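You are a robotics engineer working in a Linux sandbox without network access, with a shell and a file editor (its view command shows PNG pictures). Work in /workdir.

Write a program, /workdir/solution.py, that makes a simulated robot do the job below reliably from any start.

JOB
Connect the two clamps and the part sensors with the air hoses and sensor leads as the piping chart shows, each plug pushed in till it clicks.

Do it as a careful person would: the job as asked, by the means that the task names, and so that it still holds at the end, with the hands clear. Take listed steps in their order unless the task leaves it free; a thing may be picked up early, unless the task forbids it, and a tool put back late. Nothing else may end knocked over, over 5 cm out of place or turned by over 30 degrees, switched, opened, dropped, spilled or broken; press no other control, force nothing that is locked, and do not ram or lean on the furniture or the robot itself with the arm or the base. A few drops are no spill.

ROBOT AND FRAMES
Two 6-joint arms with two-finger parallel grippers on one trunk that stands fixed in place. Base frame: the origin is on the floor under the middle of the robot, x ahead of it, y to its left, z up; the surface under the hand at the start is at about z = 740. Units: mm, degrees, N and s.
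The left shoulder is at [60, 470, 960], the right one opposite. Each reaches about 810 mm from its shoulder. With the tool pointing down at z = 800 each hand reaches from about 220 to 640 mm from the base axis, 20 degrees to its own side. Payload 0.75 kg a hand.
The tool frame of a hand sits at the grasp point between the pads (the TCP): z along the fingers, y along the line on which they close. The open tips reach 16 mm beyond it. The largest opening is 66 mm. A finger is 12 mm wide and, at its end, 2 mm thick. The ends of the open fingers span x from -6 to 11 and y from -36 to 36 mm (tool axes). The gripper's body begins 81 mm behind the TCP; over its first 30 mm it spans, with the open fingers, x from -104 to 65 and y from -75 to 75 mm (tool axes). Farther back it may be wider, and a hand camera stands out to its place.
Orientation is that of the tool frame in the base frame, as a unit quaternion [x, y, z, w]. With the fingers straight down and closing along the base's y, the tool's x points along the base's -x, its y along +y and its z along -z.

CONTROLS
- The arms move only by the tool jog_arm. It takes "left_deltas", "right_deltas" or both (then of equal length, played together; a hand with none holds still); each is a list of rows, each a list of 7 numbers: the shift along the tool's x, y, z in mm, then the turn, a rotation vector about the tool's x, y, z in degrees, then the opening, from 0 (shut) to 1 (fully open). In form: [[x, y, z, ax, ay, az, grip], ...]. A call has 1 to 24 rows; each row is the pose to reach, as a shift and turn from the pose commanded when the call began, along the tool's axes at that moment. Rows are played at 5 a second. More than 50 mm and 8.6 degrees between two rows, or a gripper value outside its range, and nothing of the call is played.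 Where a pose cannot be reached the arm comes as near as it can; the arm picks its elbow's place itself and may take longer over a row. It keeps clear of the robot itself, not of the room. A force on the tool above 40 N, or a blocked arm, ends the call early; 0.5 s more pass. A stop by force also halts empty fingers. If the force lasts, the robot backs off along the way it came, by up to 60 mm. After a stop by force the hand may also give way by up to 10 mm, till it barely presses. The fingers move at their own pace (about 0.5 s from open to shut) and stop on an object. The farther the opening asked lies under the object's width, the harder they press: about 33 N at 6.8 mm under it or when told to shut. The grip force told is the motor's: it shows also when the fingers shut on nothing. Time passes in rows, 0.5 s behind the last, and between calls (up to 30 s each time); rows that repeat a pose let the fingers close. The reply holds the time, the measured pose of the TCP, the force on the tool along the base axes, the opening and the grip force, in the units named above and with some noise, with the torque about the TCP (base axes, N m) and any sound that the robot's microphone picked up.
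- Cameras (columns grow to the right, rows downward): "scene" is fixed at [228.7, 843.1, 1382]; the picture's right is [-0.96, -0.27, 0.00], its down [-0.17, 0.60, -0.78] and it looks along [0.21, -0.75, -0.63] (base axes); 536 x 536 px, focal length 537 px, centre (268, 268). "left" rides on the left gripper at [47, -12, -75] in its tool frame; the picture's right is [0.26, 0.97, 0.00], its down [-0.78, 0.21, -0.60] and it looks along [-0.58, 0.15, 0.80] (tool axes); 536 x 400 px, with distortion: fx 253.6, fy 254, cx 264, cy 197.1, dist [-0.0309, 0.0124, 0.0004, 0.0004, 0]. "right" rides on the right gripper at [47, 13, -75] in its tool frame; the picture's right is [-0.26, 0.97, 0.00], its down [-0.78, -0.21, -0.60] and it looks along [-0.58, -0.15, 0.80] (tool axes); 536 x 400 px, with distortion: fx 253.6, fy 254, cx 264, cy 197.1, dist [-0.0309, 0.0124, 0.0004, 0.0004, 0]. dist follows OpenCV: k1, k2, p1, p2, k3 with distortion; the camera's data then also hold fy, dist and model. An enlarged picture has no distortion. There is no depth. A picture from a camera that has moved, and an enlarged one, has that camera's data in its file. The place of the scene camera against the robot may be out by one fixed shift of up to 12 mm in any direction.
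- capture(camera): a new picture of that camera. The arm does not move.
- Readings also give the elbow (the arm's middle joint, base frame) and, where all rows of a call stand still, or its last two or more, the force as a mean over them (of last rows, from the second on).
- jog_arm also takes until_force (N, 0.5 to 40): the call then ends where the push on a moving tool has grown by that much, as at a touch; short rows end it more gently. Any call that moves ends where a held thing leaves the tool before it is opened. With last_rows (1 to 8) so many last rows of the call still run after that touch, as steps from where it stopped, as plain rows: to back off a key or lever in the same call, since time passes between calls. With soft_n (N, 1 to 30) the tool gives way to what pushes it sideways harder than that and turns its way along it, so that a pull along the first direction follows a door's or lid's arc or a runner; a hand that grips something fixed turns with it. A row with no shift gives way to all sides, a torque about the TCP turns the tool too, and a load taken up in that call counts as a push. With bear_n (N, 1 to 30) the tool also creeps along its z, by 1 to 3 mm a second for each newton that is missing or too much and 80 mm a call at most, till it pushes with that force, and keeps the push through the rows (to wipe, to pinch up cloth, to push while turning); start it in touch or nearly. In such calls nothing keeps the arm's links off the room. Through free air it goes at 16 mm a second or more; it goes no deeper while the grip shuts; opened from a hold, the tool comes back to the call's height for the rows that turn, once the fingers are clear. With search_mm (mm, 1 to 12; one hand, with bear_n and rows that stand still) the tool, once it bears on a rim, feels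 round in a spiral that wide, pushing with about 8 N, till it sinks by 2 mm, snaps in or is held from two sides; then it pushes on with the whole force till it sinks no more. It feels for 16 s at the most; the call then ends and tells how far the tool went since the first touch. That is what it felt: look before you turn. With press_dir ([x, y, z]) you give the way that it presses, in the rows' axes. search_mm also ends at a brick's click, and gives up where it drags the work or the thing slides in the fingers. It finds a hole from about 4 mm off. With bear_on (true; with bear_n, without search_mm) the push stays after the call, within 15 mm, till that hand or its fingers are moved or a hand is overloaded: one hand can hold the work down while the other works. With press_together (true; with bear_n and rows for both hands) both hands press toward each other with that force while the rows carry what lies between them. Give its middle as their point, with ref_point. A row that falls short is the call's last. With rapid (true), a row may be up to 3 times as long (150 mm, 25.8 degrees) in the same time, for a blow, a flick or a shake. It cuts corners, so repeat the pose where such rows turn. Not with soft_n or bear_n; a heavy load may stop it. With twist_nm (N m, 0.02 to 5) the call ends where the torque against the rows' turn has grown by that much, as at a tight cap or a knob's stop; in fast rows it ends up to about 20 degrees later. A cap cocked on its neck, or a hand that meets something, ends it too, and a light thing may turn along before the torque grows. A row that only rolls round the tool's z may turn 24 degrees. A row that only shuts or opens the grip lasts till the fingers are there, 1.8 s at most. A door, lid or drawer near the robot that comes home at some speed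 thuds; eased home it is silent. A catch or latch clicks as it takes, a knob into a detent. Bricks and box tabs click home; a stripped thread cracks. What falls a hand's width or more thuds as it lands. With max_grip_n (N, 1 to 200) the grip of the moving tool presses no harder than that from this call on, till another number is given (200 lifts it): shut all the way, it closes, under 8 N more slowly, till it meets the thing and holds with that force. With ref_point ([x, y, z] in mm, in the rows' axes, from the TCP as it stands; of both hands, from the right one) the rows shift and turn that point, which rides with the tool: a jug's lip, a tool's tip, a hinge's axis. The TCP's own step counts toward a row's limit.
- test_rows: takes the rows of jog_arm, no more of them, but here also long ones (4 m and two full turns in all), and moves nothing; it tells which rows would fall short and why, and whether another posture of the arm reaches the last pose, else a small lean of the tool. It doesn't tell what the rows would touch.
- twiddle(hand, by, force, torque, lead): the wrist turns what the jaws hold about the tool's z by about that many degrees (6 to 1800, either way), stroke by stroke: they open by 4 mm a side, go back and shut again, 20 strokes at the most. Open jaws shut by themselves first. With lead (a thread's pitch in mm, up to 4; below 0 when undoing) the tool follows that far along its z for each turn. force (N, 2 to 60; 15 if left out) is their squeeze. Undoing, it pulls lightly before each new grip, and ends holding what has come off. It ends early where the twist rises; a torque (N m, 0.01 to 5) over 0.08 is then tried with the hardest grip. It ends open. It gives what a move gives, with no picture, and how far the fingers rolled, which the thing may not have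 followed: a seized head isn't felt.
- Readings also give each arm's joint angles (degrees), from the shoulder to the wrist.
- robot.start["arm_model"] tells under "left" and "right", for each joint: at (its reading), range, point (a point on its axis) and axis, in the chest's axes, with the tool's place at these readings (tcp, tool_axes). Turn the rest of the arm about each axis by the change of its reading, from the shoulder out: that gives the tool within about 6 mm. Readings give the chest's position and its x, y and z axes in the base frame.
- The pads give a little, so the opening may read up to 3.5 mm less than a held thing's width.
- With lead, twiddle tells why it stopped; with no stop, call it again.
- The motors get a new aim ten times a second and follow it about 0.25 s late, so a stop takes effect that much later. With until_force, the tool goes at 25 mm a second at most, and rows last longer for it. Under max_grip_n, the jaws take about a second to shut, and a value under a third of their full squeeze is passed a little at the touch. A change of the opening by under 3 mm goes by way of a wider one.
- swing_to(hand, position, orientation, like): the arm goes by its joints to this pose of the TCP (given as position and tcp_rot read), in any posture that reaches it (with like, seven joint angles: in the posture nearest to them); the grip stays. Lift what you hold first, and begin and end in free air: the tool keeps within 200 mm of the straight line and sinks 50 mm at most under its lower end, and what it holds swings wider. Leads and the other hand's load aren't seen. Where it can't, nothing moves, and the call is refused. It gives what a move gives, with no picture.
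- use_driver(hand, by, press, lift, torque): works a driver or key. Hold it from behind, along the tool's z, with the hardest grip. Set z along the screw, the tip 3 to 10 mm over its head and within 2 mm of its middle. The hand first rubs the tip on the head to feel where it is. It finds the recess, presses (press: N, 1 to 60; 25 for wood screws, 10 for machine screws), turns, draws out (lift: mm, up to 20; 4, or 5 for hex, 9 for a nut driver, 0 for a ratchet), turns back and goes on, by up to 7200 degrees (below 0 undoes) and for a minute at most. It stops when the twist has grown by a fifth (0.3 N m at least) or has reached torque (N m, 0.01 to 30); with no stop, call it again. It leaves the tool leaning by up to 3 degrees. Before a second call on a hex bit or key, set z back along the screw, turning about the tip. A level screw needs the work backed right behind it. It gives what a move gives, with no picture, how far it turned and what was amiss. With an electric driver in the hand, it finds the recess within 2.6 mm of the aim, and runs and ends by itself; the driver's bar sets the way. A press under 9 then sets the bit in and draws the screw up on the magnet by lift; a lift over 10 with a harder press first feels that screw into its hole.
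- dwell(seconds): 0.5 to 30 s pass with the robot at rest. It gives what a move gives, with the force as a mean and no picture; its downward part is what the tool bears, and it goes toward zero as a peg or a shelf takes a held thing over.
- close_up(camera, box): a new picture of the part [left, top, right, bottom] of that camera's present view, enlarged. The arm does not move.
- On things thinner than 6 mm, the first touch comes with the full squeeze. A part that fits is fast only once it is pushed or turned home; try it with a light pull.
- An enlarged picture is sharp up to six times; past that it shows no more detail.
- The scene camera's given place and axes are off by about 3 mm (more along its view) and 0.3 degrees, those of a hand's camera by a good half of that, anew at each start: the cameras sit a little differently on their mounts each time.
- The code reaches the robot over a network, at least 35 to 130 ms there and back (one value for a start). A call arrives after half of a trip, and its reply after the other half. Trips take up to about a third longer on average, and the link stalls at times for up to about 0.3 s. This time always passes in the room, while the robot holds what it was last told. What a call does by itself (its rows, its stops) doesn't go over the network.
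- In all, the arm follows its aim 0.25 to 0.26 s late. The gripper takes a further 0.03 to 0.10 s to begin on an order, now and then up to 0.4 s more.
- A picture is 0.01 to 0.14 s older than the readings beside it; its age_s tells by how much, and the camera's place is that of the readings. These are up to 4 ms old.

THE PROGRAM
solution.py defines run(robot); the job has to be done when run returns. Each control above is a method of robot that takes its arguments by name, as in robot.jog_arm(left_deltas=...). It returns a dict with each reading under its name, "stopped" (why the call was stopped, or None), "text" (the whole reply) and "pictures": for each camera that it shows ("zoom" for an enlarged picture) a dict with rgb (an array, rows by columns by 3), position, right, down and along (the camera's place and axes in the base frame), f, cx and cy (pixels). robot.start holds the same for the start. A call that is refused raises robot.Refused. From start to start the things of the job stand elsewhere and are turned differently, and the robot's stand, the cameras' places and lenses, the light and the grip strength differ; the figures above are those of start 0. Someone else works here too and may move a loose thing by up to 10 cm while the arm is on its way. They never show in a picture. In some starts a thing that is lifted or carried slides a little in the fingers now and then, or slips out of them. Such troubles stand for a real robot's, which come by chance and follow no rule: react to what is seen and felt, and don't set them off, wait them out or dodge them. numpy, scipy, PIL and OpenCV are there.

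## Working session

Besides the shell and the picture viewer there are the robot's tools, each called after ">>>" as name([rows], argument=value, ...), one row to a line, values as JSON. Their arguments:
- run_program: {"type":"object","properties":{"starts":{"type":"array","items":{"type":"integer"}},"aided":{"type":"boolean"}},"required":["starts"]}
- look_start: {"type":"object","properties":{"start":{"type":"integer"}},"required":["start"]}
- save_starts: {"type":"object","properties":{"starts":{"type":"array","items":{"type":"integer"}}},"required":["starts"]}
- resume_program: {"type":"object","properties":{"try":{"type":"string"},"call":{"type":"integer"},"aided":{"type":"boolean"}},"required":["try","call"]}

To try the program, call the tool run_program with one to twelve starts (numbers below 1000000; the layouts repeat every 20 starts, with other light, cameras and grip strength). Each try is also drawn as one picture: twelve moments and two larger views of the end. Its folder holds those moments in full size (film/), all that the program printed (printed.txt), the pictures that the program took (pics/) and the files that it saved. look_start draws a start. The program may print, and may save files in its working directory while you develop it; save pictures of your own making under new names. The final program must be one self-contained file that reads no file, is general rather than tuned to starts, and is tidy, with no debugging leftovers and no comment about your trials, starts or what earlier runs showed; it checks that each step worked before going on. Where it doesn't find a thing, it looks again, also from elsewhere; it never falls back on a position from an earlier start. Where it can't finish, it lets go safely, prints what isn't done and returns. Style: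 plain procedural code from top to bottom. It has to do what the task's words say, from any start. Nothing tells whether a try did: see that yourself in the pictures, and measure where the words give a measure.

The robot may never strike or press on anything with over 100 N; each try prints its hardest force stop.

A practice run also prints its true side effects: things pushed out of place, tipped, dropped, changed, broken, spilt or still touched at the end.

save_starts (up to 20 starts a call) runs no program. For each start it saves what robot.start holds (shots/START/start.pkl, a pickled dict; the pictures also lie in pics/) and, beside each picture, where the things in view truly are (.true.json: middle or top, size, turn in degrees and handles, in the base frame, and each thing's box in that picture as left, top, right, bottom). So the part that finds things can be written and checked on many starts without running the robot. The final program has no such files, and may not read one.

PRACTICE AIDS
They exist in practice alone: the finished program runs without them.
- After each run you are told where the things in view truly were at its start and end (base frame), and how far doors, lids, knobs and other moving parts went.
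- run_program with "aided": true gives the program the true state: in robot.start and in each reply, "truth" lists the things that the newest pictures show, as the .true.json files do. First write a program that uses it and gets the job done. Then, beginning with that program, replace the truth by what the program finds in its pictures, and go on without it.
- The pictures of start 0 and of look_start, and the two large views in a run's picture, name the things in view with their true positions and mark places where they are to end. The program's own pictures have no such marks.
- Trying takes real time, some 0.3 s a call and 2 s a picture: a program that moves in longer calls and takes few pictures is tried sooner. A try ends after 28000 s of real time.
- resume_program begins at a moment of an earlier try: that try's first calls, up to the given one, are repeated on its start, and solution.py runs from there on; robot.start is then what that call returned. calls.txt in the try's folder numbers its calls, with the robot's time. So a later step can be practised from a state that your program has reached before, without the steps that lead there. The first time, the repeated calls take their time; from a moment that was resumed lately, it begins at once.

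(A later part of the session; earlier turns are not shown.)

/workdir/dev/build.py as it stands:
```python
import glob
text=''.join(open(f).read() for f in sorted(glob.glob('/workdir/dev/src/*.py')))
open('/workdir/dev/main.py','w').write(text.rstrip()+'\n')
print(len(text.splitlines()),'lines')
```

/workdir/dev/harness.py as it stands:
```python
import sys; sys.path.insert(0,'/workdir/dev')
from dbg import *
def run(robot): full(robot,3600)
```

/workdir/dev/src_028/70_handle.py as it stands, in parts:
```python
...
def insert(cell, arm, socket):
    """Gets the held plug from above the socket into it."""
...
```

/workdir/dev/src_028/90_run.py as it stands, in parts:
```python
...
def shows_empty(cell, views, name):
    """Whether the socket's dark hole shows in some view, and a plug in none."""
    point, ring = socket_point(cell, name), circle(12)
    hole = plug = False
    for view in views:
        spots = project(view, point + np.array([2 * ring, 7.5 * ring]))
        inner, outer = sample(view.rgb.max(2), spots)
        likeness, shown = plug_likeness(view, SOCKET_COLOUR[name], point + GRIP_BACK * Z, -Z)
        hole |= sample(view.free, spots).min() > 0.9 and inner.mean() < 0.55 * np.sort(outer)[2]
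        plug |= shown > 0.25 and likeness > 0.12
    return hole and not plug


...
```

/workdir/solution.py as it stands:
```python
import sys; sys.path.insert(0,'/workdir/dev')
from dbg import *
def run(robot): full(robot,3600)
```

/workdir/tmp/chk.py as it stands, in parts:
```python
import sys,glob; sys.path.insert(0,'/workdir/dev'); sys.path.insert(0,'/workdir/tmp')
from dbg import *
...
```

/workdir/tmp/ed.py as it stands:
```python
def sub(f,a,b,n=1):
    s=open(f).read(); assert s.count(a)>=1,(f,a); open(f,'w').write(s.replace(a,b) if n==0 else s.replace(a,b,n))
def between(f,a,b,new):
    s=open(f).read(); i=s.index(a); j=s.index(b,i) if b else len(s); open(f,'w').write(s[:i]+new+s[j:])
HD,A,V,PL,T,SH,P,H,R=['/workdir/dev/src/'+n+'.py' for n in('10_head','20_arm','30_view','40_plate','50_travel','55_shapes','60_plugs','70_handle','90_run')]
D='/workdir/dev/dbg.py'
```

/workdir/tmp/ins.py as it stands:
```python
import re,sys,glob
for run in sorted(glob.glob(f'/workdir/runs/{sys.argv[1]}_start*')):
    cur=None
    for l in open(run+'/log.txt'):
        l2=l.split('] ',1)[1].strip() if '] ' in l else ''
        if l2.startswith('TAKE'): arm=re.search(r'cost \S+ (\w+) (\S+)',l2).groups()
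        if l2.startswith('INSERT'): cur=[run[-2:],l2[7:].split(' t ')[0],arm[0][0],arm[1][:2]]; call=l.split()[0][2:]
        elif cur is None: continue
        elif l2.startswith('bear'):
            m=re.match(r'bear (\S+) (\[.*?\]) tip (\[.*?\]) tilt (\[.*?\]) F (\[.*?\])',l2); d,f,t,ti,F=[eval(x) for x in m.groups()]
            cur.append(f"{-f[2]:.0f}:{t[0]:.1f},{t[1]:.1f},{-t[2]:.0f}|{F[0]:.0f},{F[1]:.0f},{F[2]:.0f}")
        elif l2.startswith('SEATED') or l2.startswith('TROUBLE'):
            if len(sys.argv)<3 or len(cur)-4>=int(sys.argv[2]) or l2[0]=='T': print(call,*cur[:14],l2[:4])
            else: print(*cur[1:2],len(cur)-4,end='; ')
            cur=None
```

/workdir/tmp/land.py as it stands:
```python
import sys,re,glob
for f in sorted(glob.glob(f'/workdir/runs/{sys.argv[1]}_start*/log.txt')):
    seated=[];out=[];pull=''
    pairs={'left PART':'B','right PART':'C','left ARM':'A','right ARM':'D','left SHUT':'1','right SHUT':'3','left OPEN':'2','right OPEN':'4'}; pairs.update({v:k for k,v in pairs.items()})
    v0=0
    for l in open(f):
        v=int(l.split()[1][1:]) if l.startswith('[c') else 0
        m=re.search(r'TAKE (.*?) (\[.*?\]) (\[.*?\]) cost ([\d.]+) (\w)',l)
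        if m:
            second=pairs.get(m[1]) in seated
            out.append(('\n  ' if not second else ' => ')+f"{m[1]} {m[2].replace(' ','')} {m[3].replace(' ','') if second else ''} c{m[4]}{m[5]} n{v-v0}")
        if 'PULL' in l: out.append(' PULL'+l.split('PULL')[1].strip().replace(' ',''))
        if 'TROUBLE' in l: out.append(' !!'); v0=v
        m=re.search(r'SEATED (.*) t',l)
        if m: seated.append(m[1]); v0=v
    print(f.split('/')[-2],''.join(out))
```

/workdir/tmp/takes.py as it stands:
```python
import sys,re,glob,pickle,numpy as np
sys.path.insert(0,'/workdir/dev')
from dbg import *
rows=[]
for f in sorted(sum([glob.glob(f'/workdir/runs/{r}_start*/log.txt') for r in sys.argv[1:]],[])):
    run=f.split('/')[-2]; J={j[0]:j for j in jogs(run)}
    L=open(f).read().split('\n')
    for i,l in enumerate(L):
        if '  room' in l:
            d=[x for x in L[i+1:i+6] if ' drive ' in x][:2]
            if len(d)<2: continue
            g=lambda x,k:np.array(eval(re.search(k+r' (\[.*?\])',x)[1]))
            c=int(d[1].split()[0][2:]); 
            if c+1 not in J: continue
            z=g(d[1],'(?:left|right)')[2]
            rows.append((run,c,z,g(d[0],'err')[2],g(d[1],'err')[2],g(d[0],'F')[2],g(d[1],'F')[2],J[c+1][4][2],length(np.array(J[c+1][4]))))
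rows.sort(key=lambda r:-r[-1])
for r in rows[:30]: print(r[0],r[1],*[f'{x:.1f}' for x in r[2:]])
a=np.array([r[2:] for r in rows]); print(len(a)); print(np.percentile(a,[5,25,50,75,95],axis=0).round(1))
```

```bash
cd /workdir; cat > tmp/e6.py <<'E'
import sys; sys.path.insert(0,'/workdir/tmp')
from ed import *
sub(R,'''"""Whether the socket's dark hole shows in some view, and a plug in none."""''','''"""Whether the socket's dark hole shows in some view, with its collar bright all round, and a plug in none."""''')
sub(R,'np.array([2 * ring, 7.5 * ring])','np.array([2 * ring, 7.3 * ring])')
sub(R,'inner.mean() < 0.55 * np.sort(outer)[2]','inner.mean() < 0.45 * outer.min()')
E
python3 tmp/e6.py; python3 dev/build.py; grep -h "  reply" runs/02[4-8]*/log.txt | sed -E 's/.*reply //; s/row [0-9]+//; s/(left|right) hand//' | cut -c1-200 | sort | uniq -c | sort -rn | head -20; python3 tmp/land.py 028 | cut -c1-200 | grep -E "start|!!|c([5-9]|[0-9][0-9])\.[0-9]|n([5-9])"; python3 tmp/ins.py 028 5 | tail -30 | cut -c1-200
```

```text
1757 lines
    450 jog_arm None | heard snap []
      5 jog_arm stopped in  (): the force on the tool passed its limit at 40 N (the readings are from after the stop); the commanded pose is now the measured one | heard None []
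      4 jog_arm stopped in  (): the held thing left the tool; the commanded pose is now the measured one | heard None []
      1 jog_arm None | heard thud []
      1 jog_arm None | heard pop []
028_start50 
028_start51 
  right ARM [-144,-489,9]  c1.6r n3 !!
028_start52 
028_start53 
  left SHUT [-258,425,10]  c2.7l n3 PULL[-248,-18,9] => 1 [-83,-72,14] [-0.31,-0.63,-0.71] c8.2r n8
028_start54 
028_start55 
028_start56 
028_start57 
  left SHUT [-86,173,10]  c6.1l n3 => 1 [-92,395,14] [-0.17,0.75,-0.64] c2.0l n2
  right OPEN [-238,-36,12]  c1.8r n3 => 4 [-184,-405,16] [-0.53,-0.59,-0.61] c1.9r n2 => 2 [-37,21,47] [-0.01,-0.02,-1.0] c3.2r n20 !! !! !! !! => 2 [-40,17,54] [0.04,-0.02,-1.0] c2.0r n12 !! => 2 [-4
028_start58 
028_start59 
  left PART [-167,413,8]  c1.7l n13 => B [-165,-5,8] [-0.95,-0.26,-0.15] c1.5r n2 !! => B [-180,-13,9] [-0.84,-0.44,-0.31] c1.4r n2
right PART 4; C 4; left ARM 4; A 4; 265 51 right ARM r 68 2:0.1,0.2,3|-6,-3,7 4:0.9,0.4,6|-8,-3,12 10:0.7,0.2,6|1,2,11 15:0.2,0.0,10|6,2,9 9:0.5,0.3,10|-1,2,11 SEAT
295 51 D r 62 2:0.3,0.3,3|-6,-3,7 4:0.7,0.3,5|-6,-4,9 10:-0.0,0.2,6|-0,-1,11 15:-0.8,-0.1,10|5,5,14 9:-0.1,0.2,11|-6,-4,14 SEAT
left SHUT 4; 1 4; 387 51 right SHUT r 56 2:-0.1,0.1,4|-4,-5,5 4:1.2,0.8,10|-7,-3,11 10:1.2,0.6,10|4,4,11 15:-0.5,0.1,14|5,3,13 9:-0.3,0.4,14|-0,2,12 SEAT
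416 51 3 r 56 2:0.8,0.7,2|-2,-2,9 2:-0.4,-0.1,6|0,3,-5 4:0.1,0.3,7|-7,-5,11 10:0.2,0.3,8|-11,-8,18 15:0.2,0.2,9|-6,-3,21 15:-0.5,-0.0,10|-0,4,11 18:-0.5,0.4,13|-4,-1,20 9:-0.8,0.0,13|-8,-4,11 SEAT
left OPEN 4; 2 4; 514 51 right OPEN r 56 2:0.8,-0.0,3|-2,0,7 4:3.7,0.2,3|-10,-4,17 10:2.9,-0.1,10|6,2,13 15:1.6,-0.3,11|11,5,10 15:0.1,-0.4,11|12,4,6 18:0.2,-0.6,16|13,1,16 9:-0.3,-0.4,15|7,-1,3 SEAT
550 51 4 r 56 2:1.1,0.0,2|-4,-1,8 2:-0.7,-0.1,4|5,5,-4 4:-0.4,0.1,10|-6,-4,10 10:-0.7,-0.1,14|-3,-3,11 9:-0.0,0.4,14|-10,-4,16 SEAT
left PART 4; B 4; right PART 4; C 4; 164 52 left ARM l 73 2:-0.0,0.1,3|-5,4,5 4:0.2,-0.3,6|-7,4,11 10:0.0,-0.0,9|-1,2,10 15:-0.1,-0.1,11|-6,3,20 9:-0.1,-0.1,11|-5,1,12 SEAT
194 52 A l 50 2:1.6,-1.3,1|-6,3,9 2:1.1,-0.5,4|9,-9,-1 4:1.1,-1.0,6|-2,2,10 10:0.8,-0.8,10|0,1,12 9:0.6,-0.7,10|10,-10,3 SEAT
right ARM 4; 259 52 D r 62 2:0.6,0.2,3|-7,-5,6 4:2.0,0.5,6|-7,-5,9 10:1.6,0.7,7|6,3,12 15:0.6,0.4,11|14,9,8 9:0.7,0.3,11|2,0,13 SEAT
left SHUT 4; 1 4; right SHUT 4; 3 4; left OPEN 4; 2 4; right OPEN 4; 4 4; left PART 4; B 4; right PART 4; C 4; left ARM 4; A 4; 229 53 right ARM r 56 2:1.7,1.3,1|-6,-3,7 2:1.0,0.3,3|1,2,6 4:1.5,0.3,6|
D 4; 298 53 left SHUT l 62 2:0.2,0.1,4|-2,4,4 4:1.5,-0.1,9|-4,6,10 10:1.4,-0.1,10|-3,4,15 15:0.6,0.2,14|-0,0,17 9:0.6,0.1,14|-4,4,16 SEAT
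1 4; right SHUT 4; 402 53 3 r 56 2:0.7,1.6,1|-1,1,6 2:-0.4,-0.2,4|-1,2,5 4:0.3,0.1,9|-8,-7,11 10:0.0,0.4,14|-0,-0,11 9:0.2,0.4,14|-3,-4,10 SEAT
left OPEN 4; 2 4; right OPEN 4; 535 53 4 r 56 2:0.1,0.6,2|-6,-3,8 2:1.1,-0.0,2|0,3,2 2:0.9,0.2,4|-2,-6,6 4:0.8,-0.1,10|-7,-6,10 10:0.4,0.0,14|-2,-3,13 9:0.5,0.2,14|-1,-4,12 SEAT
44 54 left PART l 56 2:-0.1,-0.5,2|-5,5,6 2:-0.2,-0.1,3|-4,5,4 4:-0.1,-0.3,5|-2,1,10 10:-0.3,0.1,10|-2,2,11 9:-0.0,0.1,10|-0,-3,14 SEAT
B 4; right PART 4; C 4; left ARM 4; A 4; right ARM 4; D 4; left SHUT 4; 1 4; right SHUT 4; 3 4; left OPEN 4; 2 4; 491 54 right OPEN r 56 2:0.3,0.4,4|-7,-4,7 4:1.5,0.1,10|-9,-4,12 10:1.2,0.1,12|3,1,9 1
4 4; left PART 4; 75 55 B l 56 2:-0.6,-0.2,4|-9,8,8 4:1.2,-0.1,6|-8,6,11 10:1.2,-0.1,6|4,-5,8 15:-0.3,0.1,11|3,-2,17 9:0.1,0.2,11|-0,-0,15 SEAT
109 55 right PART r 62 2:0.9,0.4,3|-12,-10,6 4:1.2,-0.1,5|-2,1,7 10:1.3,-0.4,6|4,2,9 15:1.2,-0.5,6|6,4,11 15:-0.0,-0.4,10|10,7,5 9:0.6,-0.6,10|1,-1,13 SEAT
C 4; left ARM 4; 201 55 A l 62 2:0.0,0.0,4|-9,6,7 4:1.5,-0.5,5|-5,4,9 10:1.4,-0.1,7|1,-0,13 15:0.3,0.2,11|5,-3,17 9:0.5,0.2,11|-4,4,15 SEAT
right ARM 4; D 4; left SHUT 4; 1 4; right SHUT 4; 3 4; left OPEN 4; 2 4; right OPEN 4; 4 4; left PART 4; 69 56 B r 62 2:-0.2,0.3,3|-8,-6,7 4:2.1,0.1,6|-6,-6,9 10:1.5,0.5,7|7,4,10 15:0.5,0.3,12|9,4,15 
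right PART 4; C 4; left ARM 4; 203 56 A r 62 2:0.5,-0.0,2|-10,-10,7 2:0.6,0.5,4|7,6,-6 4:0.7,0.5,5|1,2,7 10:0.7,0.2,10|0,-2,11 9:0.9,0.4,11|2,5,10 SEAT
right ARM 4; D 4; 301 56 left SHUT l 68 2:0.4,-0.8,2|-1,0,5 2:-0.0,0.2,4|-5,7,5 4:0.2,0.0,9|-7,7,9 10:-0.0,-0.0,14|-4,6,11 9:0.1,-0.1,14|-0,-2,9 SEAT
1 4; 364 56 right SHUT r 56 2:0.3,0.1,4|-5,-2,5 4:0.9,0.5,10|-5,-1,11 10:0.6,0.3,13|3,2,10 15:0.3,0.3,15|-1,1,19 9:0.6,0.6,15|-3,1,12 SEAT
3 4; left OPEN 4; 2 4; right OPEN 4; 525 56 4 r 56 2:1.1,-0.0,4|2,0,4 4:1.3,0.2,10|-6,-5,11 10:1.2,-0.1,11|2,1,12 15:0.3,-0.3,14|5,1,14 9:0.4,-0.2,14|-2,-4,15 SEAT
left PART 4; B 4; right PART 4; C 4; left ARM 4; 203 57 A l 56 2:0.3,-0.8,2|-7,11,8 2:0.0,0.2,4|-3,8,5 4:0.4,-0.1,6|-0,-0,10 10:0.4,0.0,10|0,1,13 9:0.5,0.0,11|-5,8,15 SEAT
right ARM 4; D 4; left SHUT 4; 1 4; right SHUT 4; 3 4; left OPEN 4; 2 4; right OPEN 4; 4 4; 2 4; left PART 4; B 4; right PART 4; C 4; 162 58 left ARM l 73 2:0.2,-0.1,4|-7,3,7 4:0.4,-0.1,6|-8,5,12 10:0
A 4; right ARM 4; D 4; 292 58 left SHUT l 56 2:-0.1,-0.1,4|-5,5,4 4:-0.0,-0.0,10|-8,5,10 10:0.0,-0.0,13|-1,0,11 15:0.1,-0.1,15|-2,1,18 9:0.1,-0.2,15|-6,4,15 SEAT
1 4; right SHUT 4; 386 58 3 r 56 2:0.6,0.5,2|-0,1,5 2:0.1,-0.0,5|7,10,-6 4:0.8,0.2,9|-4,-2,11 10:0.7,0.1,14|-2,-0,12 9:0.8,0.3,14|0,2,12 SEAT
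left OPEN 4; 2 4; 491 58 right OPEN r 56 2:1.7,0.2,2|-1,1,5 2:0.1,0.2,5|3,4,-2 4:3.2,1.0,8|-6,-3,14 10:2.9,0.8,8|2,1,14 15:2.6,0.7,8|4,3,19 15:1.3,1.0,9|9,5,11 18:0.1,0.4,14|12,5,16 9:-0.7,0.5,14|4,4,
4 4; left PART 4; B 4; right PART 4; C 4; A 4; left ARM 4; right ARM 4; D 4; left SHUT 4; 1 4; 366 59 right SHUT r 62 2:0.2,0.1,5|-4,-2,6 4:1.8,0.6,10|-8,-2,12 10:1.6,0.8,12|2,3,12 15:0.8,0.0,14|6,4,1
3 4; left OPEN 4; 2 4; right OPEN 4; 4 3; 
```

```bash
cd /workdir; timeout 100 python3 tmp/takes.py 028 | head -6; timeout 100 python3 tmp/land2.py 028; grep -h "END t" runs/028*/log.txt
```

```text
028_start52 130 771.0 0.2 -0.1 1.4 2.6 2.2 11.8
028_start57 591 813.0 -1.8 0.1 3.6 2.7 5.9 10.7
028_start55 104 756.0 -0.6 4.7 2.8 4.5 3.9 9.9
028_start54 356 756.0 -0.8 0.7 4.2 7.2 7.5 9.7
028_start54 39 756.0 0.7 0.2 1.8 3.5 4.7 9.4
028_start56 489 757.0 0.9 0.5 2.3 4.0 6.5 9.3
('hose', 'OPEN', 'in', '') 2 32>16(-108) 34>35(-181)
('hose', 'OPEN', 'out', '') 18 7>22(-126) 10>4(-56) 11>18(-115) 12>15(-101) 20>16(-108) 22>28(-152) 29>30(-158) 29>31(-162) 29>32(-169) 29>26(-142) 30>33(-167) 30>28(-151) 33>31(-161) 33>36(-184) 34>39(-191) 34>38(-191) 42>41(-197) 52>36(-183)
('hose', 'SHUT', 'in', 'pull') 3 40>44(-202) 40>11(-83!) 40>38(-186)
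('hose', 'SHUT', 'out', '') 17 10>12(-92) 20>24(-138) 22>26(-146) 24>43(-215) 25>26(-143) 27>41(-205) 29>43(-208) 29>41(-205) 29>44(-215) 30>43(-209) 30>33(-166) 32>45(-218) 33>46(-218) 33>40(-201) 34>31(-162) 34>47(-225) 36>49(-231)
('lead', 'ARM', 'in', 'pull') 3 44>47(-233) 44>50(-252) 44>46(-229)
('lead', 'ARM', 'out', '') 13 3>0(-42) 7>5(-63) 9>7(-71) 14>10(-85) 14>11(-86) 24>23(-129) 28>24(-150) 34>35(-164) 35>34(-168) 36>37(-195) 36>30(-178) 39>41(-205) 40>38(-186)
('lead', 'ARM', 'out', 'pull') 3 44>61(-250) 44>32(-184) 44>33(-183)
('lead', 'PART', 'in', '') 3 41>34(-103) 50>40(-133) 57>51(-165)
('lead', 'PART', 'in', 'pull') 3 44>46(-162) 44>43(-142) 44>32(-97)
('lead', 'PART', 'out', '') 8 27>26(-81) 30>30(-94) 36>33(-105) 37>34(-117) 38>36(-115) 40>41(-143) 42>41(-139) 45>47(-169)
('lead', 'PART', 'out', 'pull') 6 44>39(-147) 44>48(-161) 44>30(-95) 44>33(-108) 44>38(-126) 44>46(-153)
('lead', 'block', 'out', 'pull') 1 44>31(-93)
[c531 v121 1303s] END t 867.8 rss 175 cpu 66
[c576 v129 1352s] END t 954.1 rss 218 cpu 77
[c539 v120 1262s] END t 863.5 rss 205 cpu 76
[c565 v127 1372s] END t 929.4 rss 235 cpu 88
[c546 v120 1325s] END t 907.0 rss 194 cpu 75
[c538 v119 1291s] END t 876.6 rss 184 cpu 70
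[c550 v121 1298s] END t 904.4 rss 171 cpu 75
[c826 v230 2480s] END t 1821.8 rss 253 cpu 502
[c551 v120 1317s] END t 903.8 rss 197 cpu 69
[c547 v124 1292s] END t 890.3 rss 213 cpu 77
```

```bash
cd /workdir && ls && python3 dev/build.py && wc -l dev/main.py && awk 'length>120' dev/main.py | wc -l && diff <(cat dev/final_027.py) dev/main.py | head -150
```

```text
dev
pics
runs
shots
solution.py
start0
tmp
1757 lines
1757 dev/main.py
0
1442,1445c1442,1445
<     for force, sway in zip((4, 10, 15, 15, 18, 21, 24), SWAYS):
<         aside, depth = tip_offset(arm)
<         sideways = np.clip(sideways + 0.8 * aside, -6, 6)
<         try:
---
>     try:
>         for force, sway in zip((4, 10, 15, 15, 18, 21, 24), SWAYS):
>             aside, depth = tip_offset(arm)
>             sideways = np.clip(sideways + 0.8 * aside, -6, 6)
1447,1452c1447,1453
<         except Trouble:
<             if arm.held is None:
<                 raise
<             break
<         if "snap" in cell.sounds or force > 4 and not 2.5 < tip_offset(arm)[1] < stem + 5:
<             break
---
>             if "snap" in cell.sounds or force > 4 and not 2.5 < tip_offset(arm)[1] < stem + 5:
>                 break
>         if "snap" in cell.sounds:  # the catch takes a little short of the stop
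>             bear(cell, arm, tip_offset(arm)[1] + 2, np.r_[sideways, -9], SWAYS[0])
>     except Trouble:
>         if arm.held is None:
>             raise
1688c1689
<     """Whether the socket's dark hole shows in some view, and a plug in none."""
---
>     """Whether the socket's dark hole shows in some view, with its collar bright all round, and a plug in none."""
1692c1693
<         spots = project(view, point + np.array([2 * ring, 7.5 * ring]))
---
>         spots = project(view, point + np.array([2 * ring, 7.3 * ring]))
1695c1696
<         hole |= sample(view.free, spots).min() > 0.9 and inner.mean() < 0.55 * np.sort(outer)[2]
---
>         hole |= sample(view.free, spots).min() > 0.9 and inner.mean() < 0.45 * outer.min()
1703c1704,1706
<     survey(cell, views, 4, np.array([socket_point(cell, name) for name in SOCKETS]), Z)
---
>     for sign in sorted(SIDES.values(), key=lambda sign: sign != SIDES[cell.last.name]):
>         mouths = np.array([socket_point(cell, name) for name, (_, y) in SOCKETS.items() if y * sign > 0])
>         survey(cell, views, 2, mouths, Z)
```

```bash
cd /workdir && cmp solution.py dev/harness.py; cp dev/main.py solution.py && sed -n 1,460p solution.py
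```

```text
"""Pipes the clamp test plate: finds each line, takes its plugs one by one and clicks them into their sockets."""
from types import SimpleNamespace

import cv2
import numpy as np
from scipy.spatial.distance import cdist
from scipy.spatial.transform import Rotation

X, Y, Z = np.eye(3)
TABLE = 740.0
SIDES = {"left": 1, "right": -1}

# The piping chart: side of the plate, colour of the line, socket at the device, socket at the middle block.
CHART = [
    ("left", "yellow", "left PART", "B"), ("right", "yellow", "right PART", "C"),
    ("left", "yellow", "left ARM", "A"), ("right", "yellow", "right ARM", "D"),
    ("left", "blue", "left SHUT", "1"), ("right", "blue", "right SHUT", "3"),
    ("left", "black", "left OPEN", "2"), ("right", "black", "right OPEN", "4"),
]

# The plate in its own frame: x away from the robot, y to the left, z up from the table.
SOCKET_TOP, LABEL_TOP = 52.0, 44.85
SOCKETS = {
    "1": (-40, 54), "2": (-40, 18), "3": (-40, -18), "4": (-40, -54),
    "A": (40, 54), "B": (40, 18), "C": (40, -18), "D": (40, -54),
    "left SHUT": (-40, 157), "left OPEN": (-40, 210), "left ARM": (-40, 265), "left PART": (40, 162),
    "right SHUT": (-40, -157), "right OPEN": (-40, -210), "right ARM": (-40, -265), "right PART": (40, -162),
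}
SOCKET_COLOUR = {socket: line[1] for line in CHART for socket in line[2:]}
BLOCKS = [  # x from, x to, |y| from, |y| to, top
    (-75, 75, 0, 360, 7), (-68, -22, 0, 76, 46), (12, 58, 0, 76, 46), (-68, -22, 136, 231, 46),
    (-68, -10, 231, 305, 46), (-50, 55, 307, 325, 50), (22, 58, 262, 307, 46), (12, 58, 141, 208, 46),
    (120, 300, 0, 450, 220),
]
LANES = np.arange(-240, -134, 5)  # depths between the table's edge and the plate at which a line may be laid
STAND = (-300, 191, -900, 900, 838)


class Trouble(Exception):
    """A step did not work."""


class NotFound(Trouble):
    """A search has shown nothing that can be taken."""


# ---------------------------------------------------------------- geometry

def length(v):
    return np.linalg.norm(v, axis=-1)


def unit(v):
    return v / (length(v)[..., None] + 1e-12)


def turn(vector):
    vector = np.asarray(vector, float)
    return Rotation.from_rotvec(vector.reshape(-1, 3)).as_matrix().reshape(vector.shape + (3,))


def turn_vector(matrix):
    return Rotation.from_matrix(matrix.reshape(-1, 3, 3)).as_rotvec().reshape(matrix.shape[:-1])


def pose(rotation, position):
    frame = np.zeros(np.broadcast_shapes(np.shape(rotation)[:-2], np.shape(position)[:-1]) + (4, 4))
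    frame[..., :3, :3], frame[..., :3, 3], frame[..., 3, 3] = rotation, position, 1
    return frame


def shifted(frame, shift):
    return pose(frame[..., :3, :3], frame[..., :3, 3] + shift)


def inverse(frame):
    return np.linalg.inv(frame)


def apply(frame, points):
    return points @ frame[:3, :3].T + frame[:3, 3]


def twist(frame):
    return np.concatenate([turn_vector(frame[..., :3, :3]), frame[..., :3, 3]], -1)


def untwist(vector):
    return pose(turn(vector[..., :3]), vector[..., 3:])


def across(axis):
    """Two unit vectors square to the axis and to each other; the first is the upper one."""
    level = unit(np.cross(axis, Z + 1e-3 * X))
    return np.cross(level, axis), level


def circle(count):
    """So many level unit vectors, evenly spaced."""
    return turn(np.arange(count)[:, None] * 2 * np.pi / count * Z) @ X


def attitude(heading, lean):
    """The tool pointing down, leant by so many degrees towards a heading."""
    return turn(np.radians(heading) * Z) @ turn(np.radians(180 - lean) * Y)


def median(values):
    return float(np.median(values)) if np.size(values) else 0.0


# ---------------------------------------------------------------- arms

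JOINTS = [0, 1, 3, 4, 5, 6]
AXES = np.array([Z, Y, Y, Z, Y, Z])
LINKS = np.array([[0, 0, 0], [59.55, 0, 300], [0, 0, 300], [0, 0, 0], [0, 0, 0], [0, 0, 199.7]])
PLAY = np.radians([0.27, 0.15, 0.2, 0.2, 0.15, 0.3])  # about how far friction lets each joint trail its command
STICK = np.radians([0, 1.3, 0.9, 0, 0, 0])  # how much farther, for each metre of the hand's lever about the joint
DROOP = np.radians([0, 2.6, 1.7, 6, 2, 0])  # how far each joint sinks from its command, for each metre of that lever
GIVE = 1e-3 / np.array([80, 250, 210, 70, 160, 20])  # how far each joint yields, in radians per N mm
FULL_OPENING = 66.0


def new_arm(start, name):
    """An arm's state. Its errors are six joint offsets, four sags and the twist of the camera's mount.

    Its order is the posture last commanded, or None where that is not known. Bias and play correct its slack.
    """
    model = start["arm_model"][name]
    signs = np.array([1, 1, 1, 1, 1, 1]) if model["axis"][0][2] > 0 else np.array([-1, 1, 1, -1, 1, -1])
    return SimpleNamespace(
        name=name, signs=signs, shoulder=np.add(model["point"][1], start["chest position"]),
        limits=np.sort(np.radians(model["range"])[JOINTS] * signs[:, None]), errors=np.zeros(16),
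        order=None, bias=np.zeros(6), play=np.ones(6), sides=np.zeros(6), opening=FULL_OPENING, gains=np.ones(3),
        calibrated=False, held=None)


def chain(arm, q):
    """The tool's pose, and a point on the axis of each joint with that axis."""
    turns = turn(q[..., None] * AXES)
    rotation, point = np.eye(3), arm.shoulder + 0 * q[..., :3]
    points, axes = [], []
    for joint in range(6):
        rotation = rotation @ turns[..., joint, :, :]
        points.append(point)
        axes.append(rotation @ AXES[joint])
        point = point + rotation @ LINKS[joint]
    return pose(rotation, point), np.stack(points, -2), np.stack(axes, -2)


def forward(arm, q):
    return chain(arm, q)[0]


def backward(arm, tool, branch):
    """Joint angles for tool poses with the wrist bent one way or the other, and the room left to the limits."""
    to_wrist = tool[..., :3, 3] - LINKS[5, 2] * tool[..., :3, 2] - arm.shoulder
    yaw = np.arctan2(to_wrist[..., 1], to_wrist[..., 0])
    reach, upper, fore = length(to_wrist), length(LINKS[1]), LINKS[2, 2]
    slope = np.arccos(to_wrist[..., 2] / reach)
    rise = np.arccos(np.clip((upper ** 2 + reach ** 2 - fore ** 2) / (2 * upper * reach), -1, 1))
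    fall = np.arccos(np.clip((fore ** 2 + reach ** 2 - upper ** 2) / (2 * fore * reach), -1, 1))
    shoulder, forearm = slope - rise - np.arctan2(LINKS[1, 0], LINKS[1, 2]), slope + fall
    wrist = np.swapaxes(turn(yaw[..., None] * Z) @ turn(forearm[..., None] * Y), -1, -2) @ tool[..., :3, :3]
    q = np.stack([yaw, shoulder, forearm - shoulder,
                  np.arctan2(branch * wrist[..., 1, 2], branch * wrist[..., 0, 2]),
                  branch * np.arccos(np.clip(wrist[..., 2, 2], -1, 1)),
                  np.arctan2(branch * wrist[..., 2, 1], -branch * wrist[..., 2, 0])], -1)
    room = np.degrees(np.minimum(q - arm.limits[:, 0], arm.limits[:, 1] - q)).min(-1)
    return q, np.minimum(room, (upper + fore - 4 - reach) / 2)


def within_limits(arm, q):
    return np.clip(q, arm.limits[:, 0] + 0.002, arm.limits[:, 1] - 0.002)


def polish(arm, q, goal, joints=6, rounds=8, damping=100):
    """Joint angles near q for the goal, or as near to it as the limits allow; with three joints, for its position."""
    for _ in range(rounds):
        tool, points, axes = chain(arm, q)
        rates = np.concatenate([np.cross(axes, tool[..., None, :3, 3] - points), 200 * axes], -1)[..., :joints]
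        swing = turn_vector(goal[..., :3, :3] @ np.swapaxes(tool[..., :3, :3], -1, -2))
        miss = np.concatenate([goal[..., :3, 3] - tool[..., :3, 3], 200 * swing], -1)[..., :joints, None]
        onward = q + 1e-3 * np.sign(rates @ miss)[..., 0]
        rates = rates * ((within_limits(arm, onward) == onward) & (np.arange(6) < joints))[..., None]
        brake = (damping + 150 * length(miss[..., 0]))[..., None, None] * np.eye(6)
        change = np.linalg.solve(rates @ np.swapaxes(rates, -1, -2) + brake, rates @ miss)
        q = within_limits(arm, q + np.clip(change[..., 0], -0.3, 0.3))
    return q


def levers(arm, q):
    """The lever of the hand's weight about each joint, in metres."""
    tool, points, axes = chain(arm, q)
    weight_at = tool[..., None, :3, 3] - 120 * tool[..., None, :3, 2]
    return (np.cross(weight_at - points, -Z) * axes).sum(-1) / 1000


def joint_error(arm, q, errors):
    """How far the joints truly stand from their readings."""
    return errors[:6] + levers(arm, q) * np.r_[0, errors[6:10], 0]


def slack(arm, q):
    """The commands that leave the joints where they are: their middle from the readings, and half their range."""
    lever = levers(arm, q)
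    return arm.bias - DROOP * lever, arm.play * (PLAY + STICK * np.abs(lever))


def take_reply(cell, reply):
    """Keeps the newest readings: q is the joints as read, true_q and tool are the best guess of the truth."""
    cell.reply = reply
    for name, arm in cell.arms.items():
        read = pose(Rotation.from_quat(reply[name + "_tcp_rot"]).as_matrix(), reply[name + "_position"])
        arm.q = polish(arm, np.radians(reply[name + "_joint angles"])[JOINTS] * arm.signs, read, 6, 1, 2e4)
        arm.true_q = arm.q + joint_error(arm, arm.q, arm.errors)
        arm.tool = forward(arm, arm.true_q)
        arm.width = reply[name + "_opening"]
    return reply


def command(cell, arm, order, control, **arguments):
    """One call that moves an arm and, if all goes well, leaves it commanded to that posture."""
    try:
        reply = take_reply(cell, control(**arguments))
    except cell.robot.Refused as refusal:
        raise Trouble(f"a move was refused: {refusal}")
    cell.sounds += str(reply.get("heard"))
    arm.order = None if reply["stopped"] else order
    if reply["stopped"]:
        raise Trouble(f"the {arm.name} arm was stopped: {reply['stopped']}")
    if arm.held is not None and arm.width < 11:
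        arm.held = None
        raise Trouble("the plug has slipped out of the fingers")


def swing(cell, arm, order):
    """Commands a posture outright."""
    tool = forward(arm, order)
    command(cell, arm, order, cell.robot.swing_to, hand=arm.name, position=tool[:3, 3].tolist(),
            orientation=Rotation.from_matrix(tool[:3, :3]).as_quat().tolist(),
            like=np.insert(np.degrees(order) * arm.signs, 2, 0).tolist())


def known_order(cell, arm):
    """The posture that is commanded. Where that is not known, the arm is told to stay where it is."""
    if arm.order is None:
        order = within_limits(arm, arm.q + slack(arm, arm.q)[0])
        try:
            swing(cell, arm, order)
        except Trouble:
            arm.order = order
    return arm.order


def jog(cell, arm, orders):
    """Commands these postures in turn by rows, with more rows between those that lie too far apart."""
    path = [known_order(cell, arm)]
    for order in orders:
        step = twist(inverse(forward(arm, path[-1])) @ forward(arm, order))
        parts = int(max(length(step[3:]) / 47, np.degrees(length(step[:3])) / 8)) + 1
        path += list(np.linspace(path[-1], order, parts + 1)[1:])
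    for first in range(1, len(path), 24):
        part = np.array(path[first:first + 24])
        steps = twist(inverse(forward(arm, arm.order)) @ forward(arm, part))
        rows = np.c_[steps[:, 3:], np.degrees(steps[:, :3]), np.full(len(steps), arm.opening / FULL_OPENING)]
        command(cell, arm, part[-1], cell.robot.jog_arm, **{arm.name + "_deltas": rows.tolist()})


def play(cell, arm, orders):
    """Commands these postures in turn. Rows cannot lead through a straight wrist, so there the arm swings."""
    orders = within_limits(arm, orders)
    orders = np.vstack([orders[:-1][np.abs(orders[:-1, 4]) > 0.08], orders[-1]])
    bends = np.r_[known_order(cell, arm)[4], orders[:, 4]]
    done = 0
    for at in np.flatnonzero(bends[1:] * bends[:-1] < 0.012):
        jog(cell, arm, orders[done:at])
        swing(cell, arm, orders[at])
        done = at + 1
    jog(cell, arm, orders[done:])


def ease_off(cell, arm):
    """Takes the push off whatever the hand bears on."""
    play(cell, arm, np.linspace(known_order(cell, arm), arm.q + slack(arm, arm.q)[0], 4)[1:])


def set_opening(cell, arm, opening):
    arm.opening = opening
    jog(cell, arm, [known_order(cell, arm)] * 2)


def joint_path(arm, begin, end, count=40):
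    """From one posture to another: the wrist's joints turn evenly while the TCP keeps to the straight line."""
    share = np.linspace(0, 1, count + 1)[1:, None]
    first, last = forward(arm, np.array([begin, end]))[:, :3, 3]
    return polish(arm, begin + share * (end - begin), pose(np.eye(3), first + share * (last - first)), 3, 4)


def follow(cell, arm, wanted, gain, free):
    """Plays rows that bring the joints' readings to those wanted; a move through free air teaches their slack."""
    order = known_order(cell, arm)
    path = np.vstack([arm.q, wanted])
    middles, halves = slack(arm, path)
    sides = [np.clip((order - arm.q - middles[0]) / halves[0], -1, 1)]
    for change, half in zip(np.diff(path, axis=0), halves):
        sides.append(np.clip(sides[-1] + gain * change / half, -1, 1))
    play(cell, arm, (path + middles + np.array(sides) * halves)[1:])
    if np.abs(wanted[-1] - arm.q).max() > 0.12:
        arm.order = None
        raise Trouble(f"the {arm.name} arm did not get to its place")
    side, ways = sides[-1], np.abs(wanted - path[0]).max(0)
    turned = (np.abs(side) == 1) & (ways > 0)
    if free:
        miss = np.clip(wanted[-1] - arm.q, -0.02, 0.02) * turned
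        miss -= np.clip(0.4 * miss, -0.002, 0.002)
        widen = miss * (side == -arm.sides) * (ways.max() < 0.1) / 2
        arm.play = np.clip(arm.play * (1 + side * widen / halves[-1]), 0.4, 2)
        arm.bias = np.clip(arm.bias + miss - widen, -0.04, 0.04)
    arm.sides = np.where(turned, side, arm.sides)


def drive(cell, arm, postures, pace=40.0, free=True):
    """Moves through the postures at so many mm a row, easing out at the end."""
    stops = [arm.true_q] + list(postures)
    path = np.vstack([stops[0]] + [joint_path(arm, a, b) for a, b in zip(stops, stops[1:])])
    steps = twist(inverse(forward(arm, path[:-1])) @ forward(arm, path[1:]))
    cost = np.maximum.reduce([length(steps[:, 3:]) / pace, np.degrees(length(steps[:, :3])) / 7,
                              np.degrees(np.abs(np.diff(path, axis=0))).max(1) / 14])
    done = np.r_[0, np.cumsum(cost + 1e-9)]
    brake = min(done[-1], 0.6)
    marks = np.r_[np.linspace(0, done[-1] - brake, int(np.ceil(done[-1] - brake)) + 1)[1:],
                  done[-1] - brake * np.array([0.45, 0.15, 0])]
    wanted = np.stack([np.interp(marks, done, joint) for joint in path.T], 1)
    follow(cell, arm, wanted - joint_error(arm, wanted, arm.errors), 6, free)


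def nudge(cell, arm, tool, pace=12.0, free=True):
    """A short straight move."""
    drive(cell, arm, [polish(arm, arm.true_q, tool)], pace, free)


# ---------------------------------------------------------------- pictures

# Outlines of the fully open fingers in the left hand's picture, as slopes of the rays; the right one is mirrored.
FINGER_OUTLINES = [[(-1.2, -0.28), (-0.305, -0.335), (-0.295, -0.2), (-0.8, 0.73), (-1.0, 0.9), (-1.2, 0.9)],
                   [(0.34, -0.18), (1.2, 0.23), (1.2, 0.9), (0.45, 0.9), (0.27, -0.075)]]


def pixels(view, points):
    """Where points, given in the camera's frame, show in its picture."""
    slope = points[..., :2] / np.maximum(points[..., 2:], 5)
    square = np.minimum((slope ** 2).sum(-1, keepdims=True), 3)
    return slope * (1 + view.bend[0] * square + view.bend[1] * square ** 2) * view.focal + view.centre


def project(view, points):
    return pixels(view, apply(inverse(view.pose), points))


def rays(view, spots):
    """Directions, in the base frame, of the rays through these pixels."""
    slope = bent = (spots - view.centre) / view.focal
    for _ in range(3):
        square = (slope ** 2).sum(-1, keepdims=True)
        slope = bent / (1 + view.bend[0] * square + view.bend[1] * square ** 2)
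    return unit(np.concatenate([slope, np.ones_like(square)], -1)) @ view.pose[:3, :3].T


def sample(image, spots):
    """The image at these pixels, zero outside it."""
    flat = spots.reshape(-1, 2).astype(np.float32)
    count = len(flat)
    flat = np.pad(flat, ((0, 1024 - count % 1024), (0, 0))).reshape(-1, 1024, 2)
    values = cv2.remap(image, flat, None, cv2.INTER_LINEAR).reshape((-1,) + image.shape[2:])
    return values[:count].reshape(spots.shape[:-1] + image.shape[2:])


def fill_hull(image, view, points, value):
    """Fills the part of the image that the hull of these points covers, if they lie ahead of the camera."""
    if apply(inverse(view.pose), points)[:, 2].min() > 20:
        corners = project(view, points).clip(-2000, 2000).round().astype(np.int32)
        cv2.fillConvexPoly(image, cv2.convexHull(corners), value)


def blur(image, sigma):
    return cv2.GaussianBlur(image, (0, 0), sigma)


def camera_pose(arm, q, mount, errors):
    return forward(arm, q + joint_error(arm, q, errors)) @ mount @ untwist(errors[10:])


def take_view(cell, arm, box=None):
    """A picture from the arm's camera, whole or enlarged, with the camera's pose and the part free of fingers."""
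    if box is None:
        picture = take_reply(cell, {**cell.reply, **cell.robot.capture(camera=arm.name)})["pictures"][arm.name]
    else:
        picture = take_reply(cell, {**cell.reply, **cell.robot.close_up(camera=arm.name, box=box)})["pictures"]["zoom"]
    axes = Rotation.from_matrix(np.array([picture["right"], picture["down"], picture["along"]]).T).as_matrix()
    view = SimpleNamespace(
        arm=arm, q=arm.q, mount=inverse(forward(arm, arm.q)) @ pose(axes, picture["position"]),
        rgb=picture["rgb"].astype(np.float32), focal=np.array([picture["f"], picture.get("fy", picture["f"])]),
        centre=np.array([picture["cx"], picture["cy"]]) - 0.5, bend=picture.get("dist", np.zeros(2)))
    view.pose = camera_pose(arm, view.q, view.mount, arm.errors)
    view.free = np.zeros(view.rgb.shape[:2], np.float32)
    view.free[4:-4, 4:-4] = 1
    for outline in FINGER_OUTLINES if arm.width > FULL_OPENING - 5 else []:
        corners = pixels(view, 100 * np.c_[np.array(outline) * [SIDES[arm.name], 1], np.ones(len(outline))])
        cv2.fillPoly(view.free, [corners.round().astype(np.int32)], 0)
    return view


def looking_at(arm, point, rotation, distance):
    """The tool pose from which the camera has the point in the middle of its picture."""
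    side = SIDES[arm.name]
    camera, along = np.array([47, -12.6 * side, -75]), np.array([-0.576, 0.152 * side, 0.803])
    return pose(rotation, point - rotation @ (camera + distance * along))


def edge_rates(view, points, normals):
    """How points in the camera's frame move along normals in the picture, per twist of the points."""
    depth = np.maximum(points[:, 2], 5)
    rate = np.c_[normals, -(normals * points[:, :2]).sum(1) / depth] * (view.focal[0] / depth)[:, None]
    return np.c_[np.cross(points, rate), rate]


def edge_normals(view, points, tangents):
    spots = pixels(view, points)
    along = unit(pixels(view, points + 0.5 * tangents) - spots)
    return spots, np.c_[-along[:, 1], along[:, 0]]


def best_peaks(strength, offsets, reach, least, enough):
    """In each row, the offset of the strong peak nearest to the middle, and whether there is one."""
    before, middle, after = strength[:, :-2], strength[:, 1:-1], strength[:, 2:]
    peak = (middle >= before) & (middle > after) & (middle > least)
    worth = peak * (np.minimum(middle, enough) + 0.05 * middle) * np.exp(-0.5 * (offsets[1:-1] / reach) ** 2)
    at = np.arange(len(strength)), worth.argmax(1)
    fraction = 0.5 * (before[at] - after[at]) / (before[at] - 2 * middle[at] + after[at] - 1e-9)
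    return offsets[1:-1][at[1]] + np.clip(fraction, -1, 1), worth[at] > 0


def robust_step(rates, misses, weights, reach, prior, drift):
    """The step that best explains the misses, heeding less those that do not agree, and the misses' information."""
    step = np.zeros(len(prior))
    for scale in reach / np.array([2, 3, 4, 5]):
        trust = weights / (1 + ((misses - rates @ step) / scale) ** 2) ** 2 / max(scale, 1) ** 2
        information = rates.T @ (rates * trust[:, None])
        step = np.linalg.solve(information + prior, rates.T @ (trust * misses) - prior @ drift)
    return step, information


# ---------------------------------------------------------------- the plate, and the arms' errors against it

CHANNEL = {"yellow": 0, "blue": 1, "black": 2}
ERROR_SPREAD = np.r_[np.radians([3] * 6 + [1.5] * 4 + [0.25] * 3), [1.5] * 3]


def plate_edges():
```

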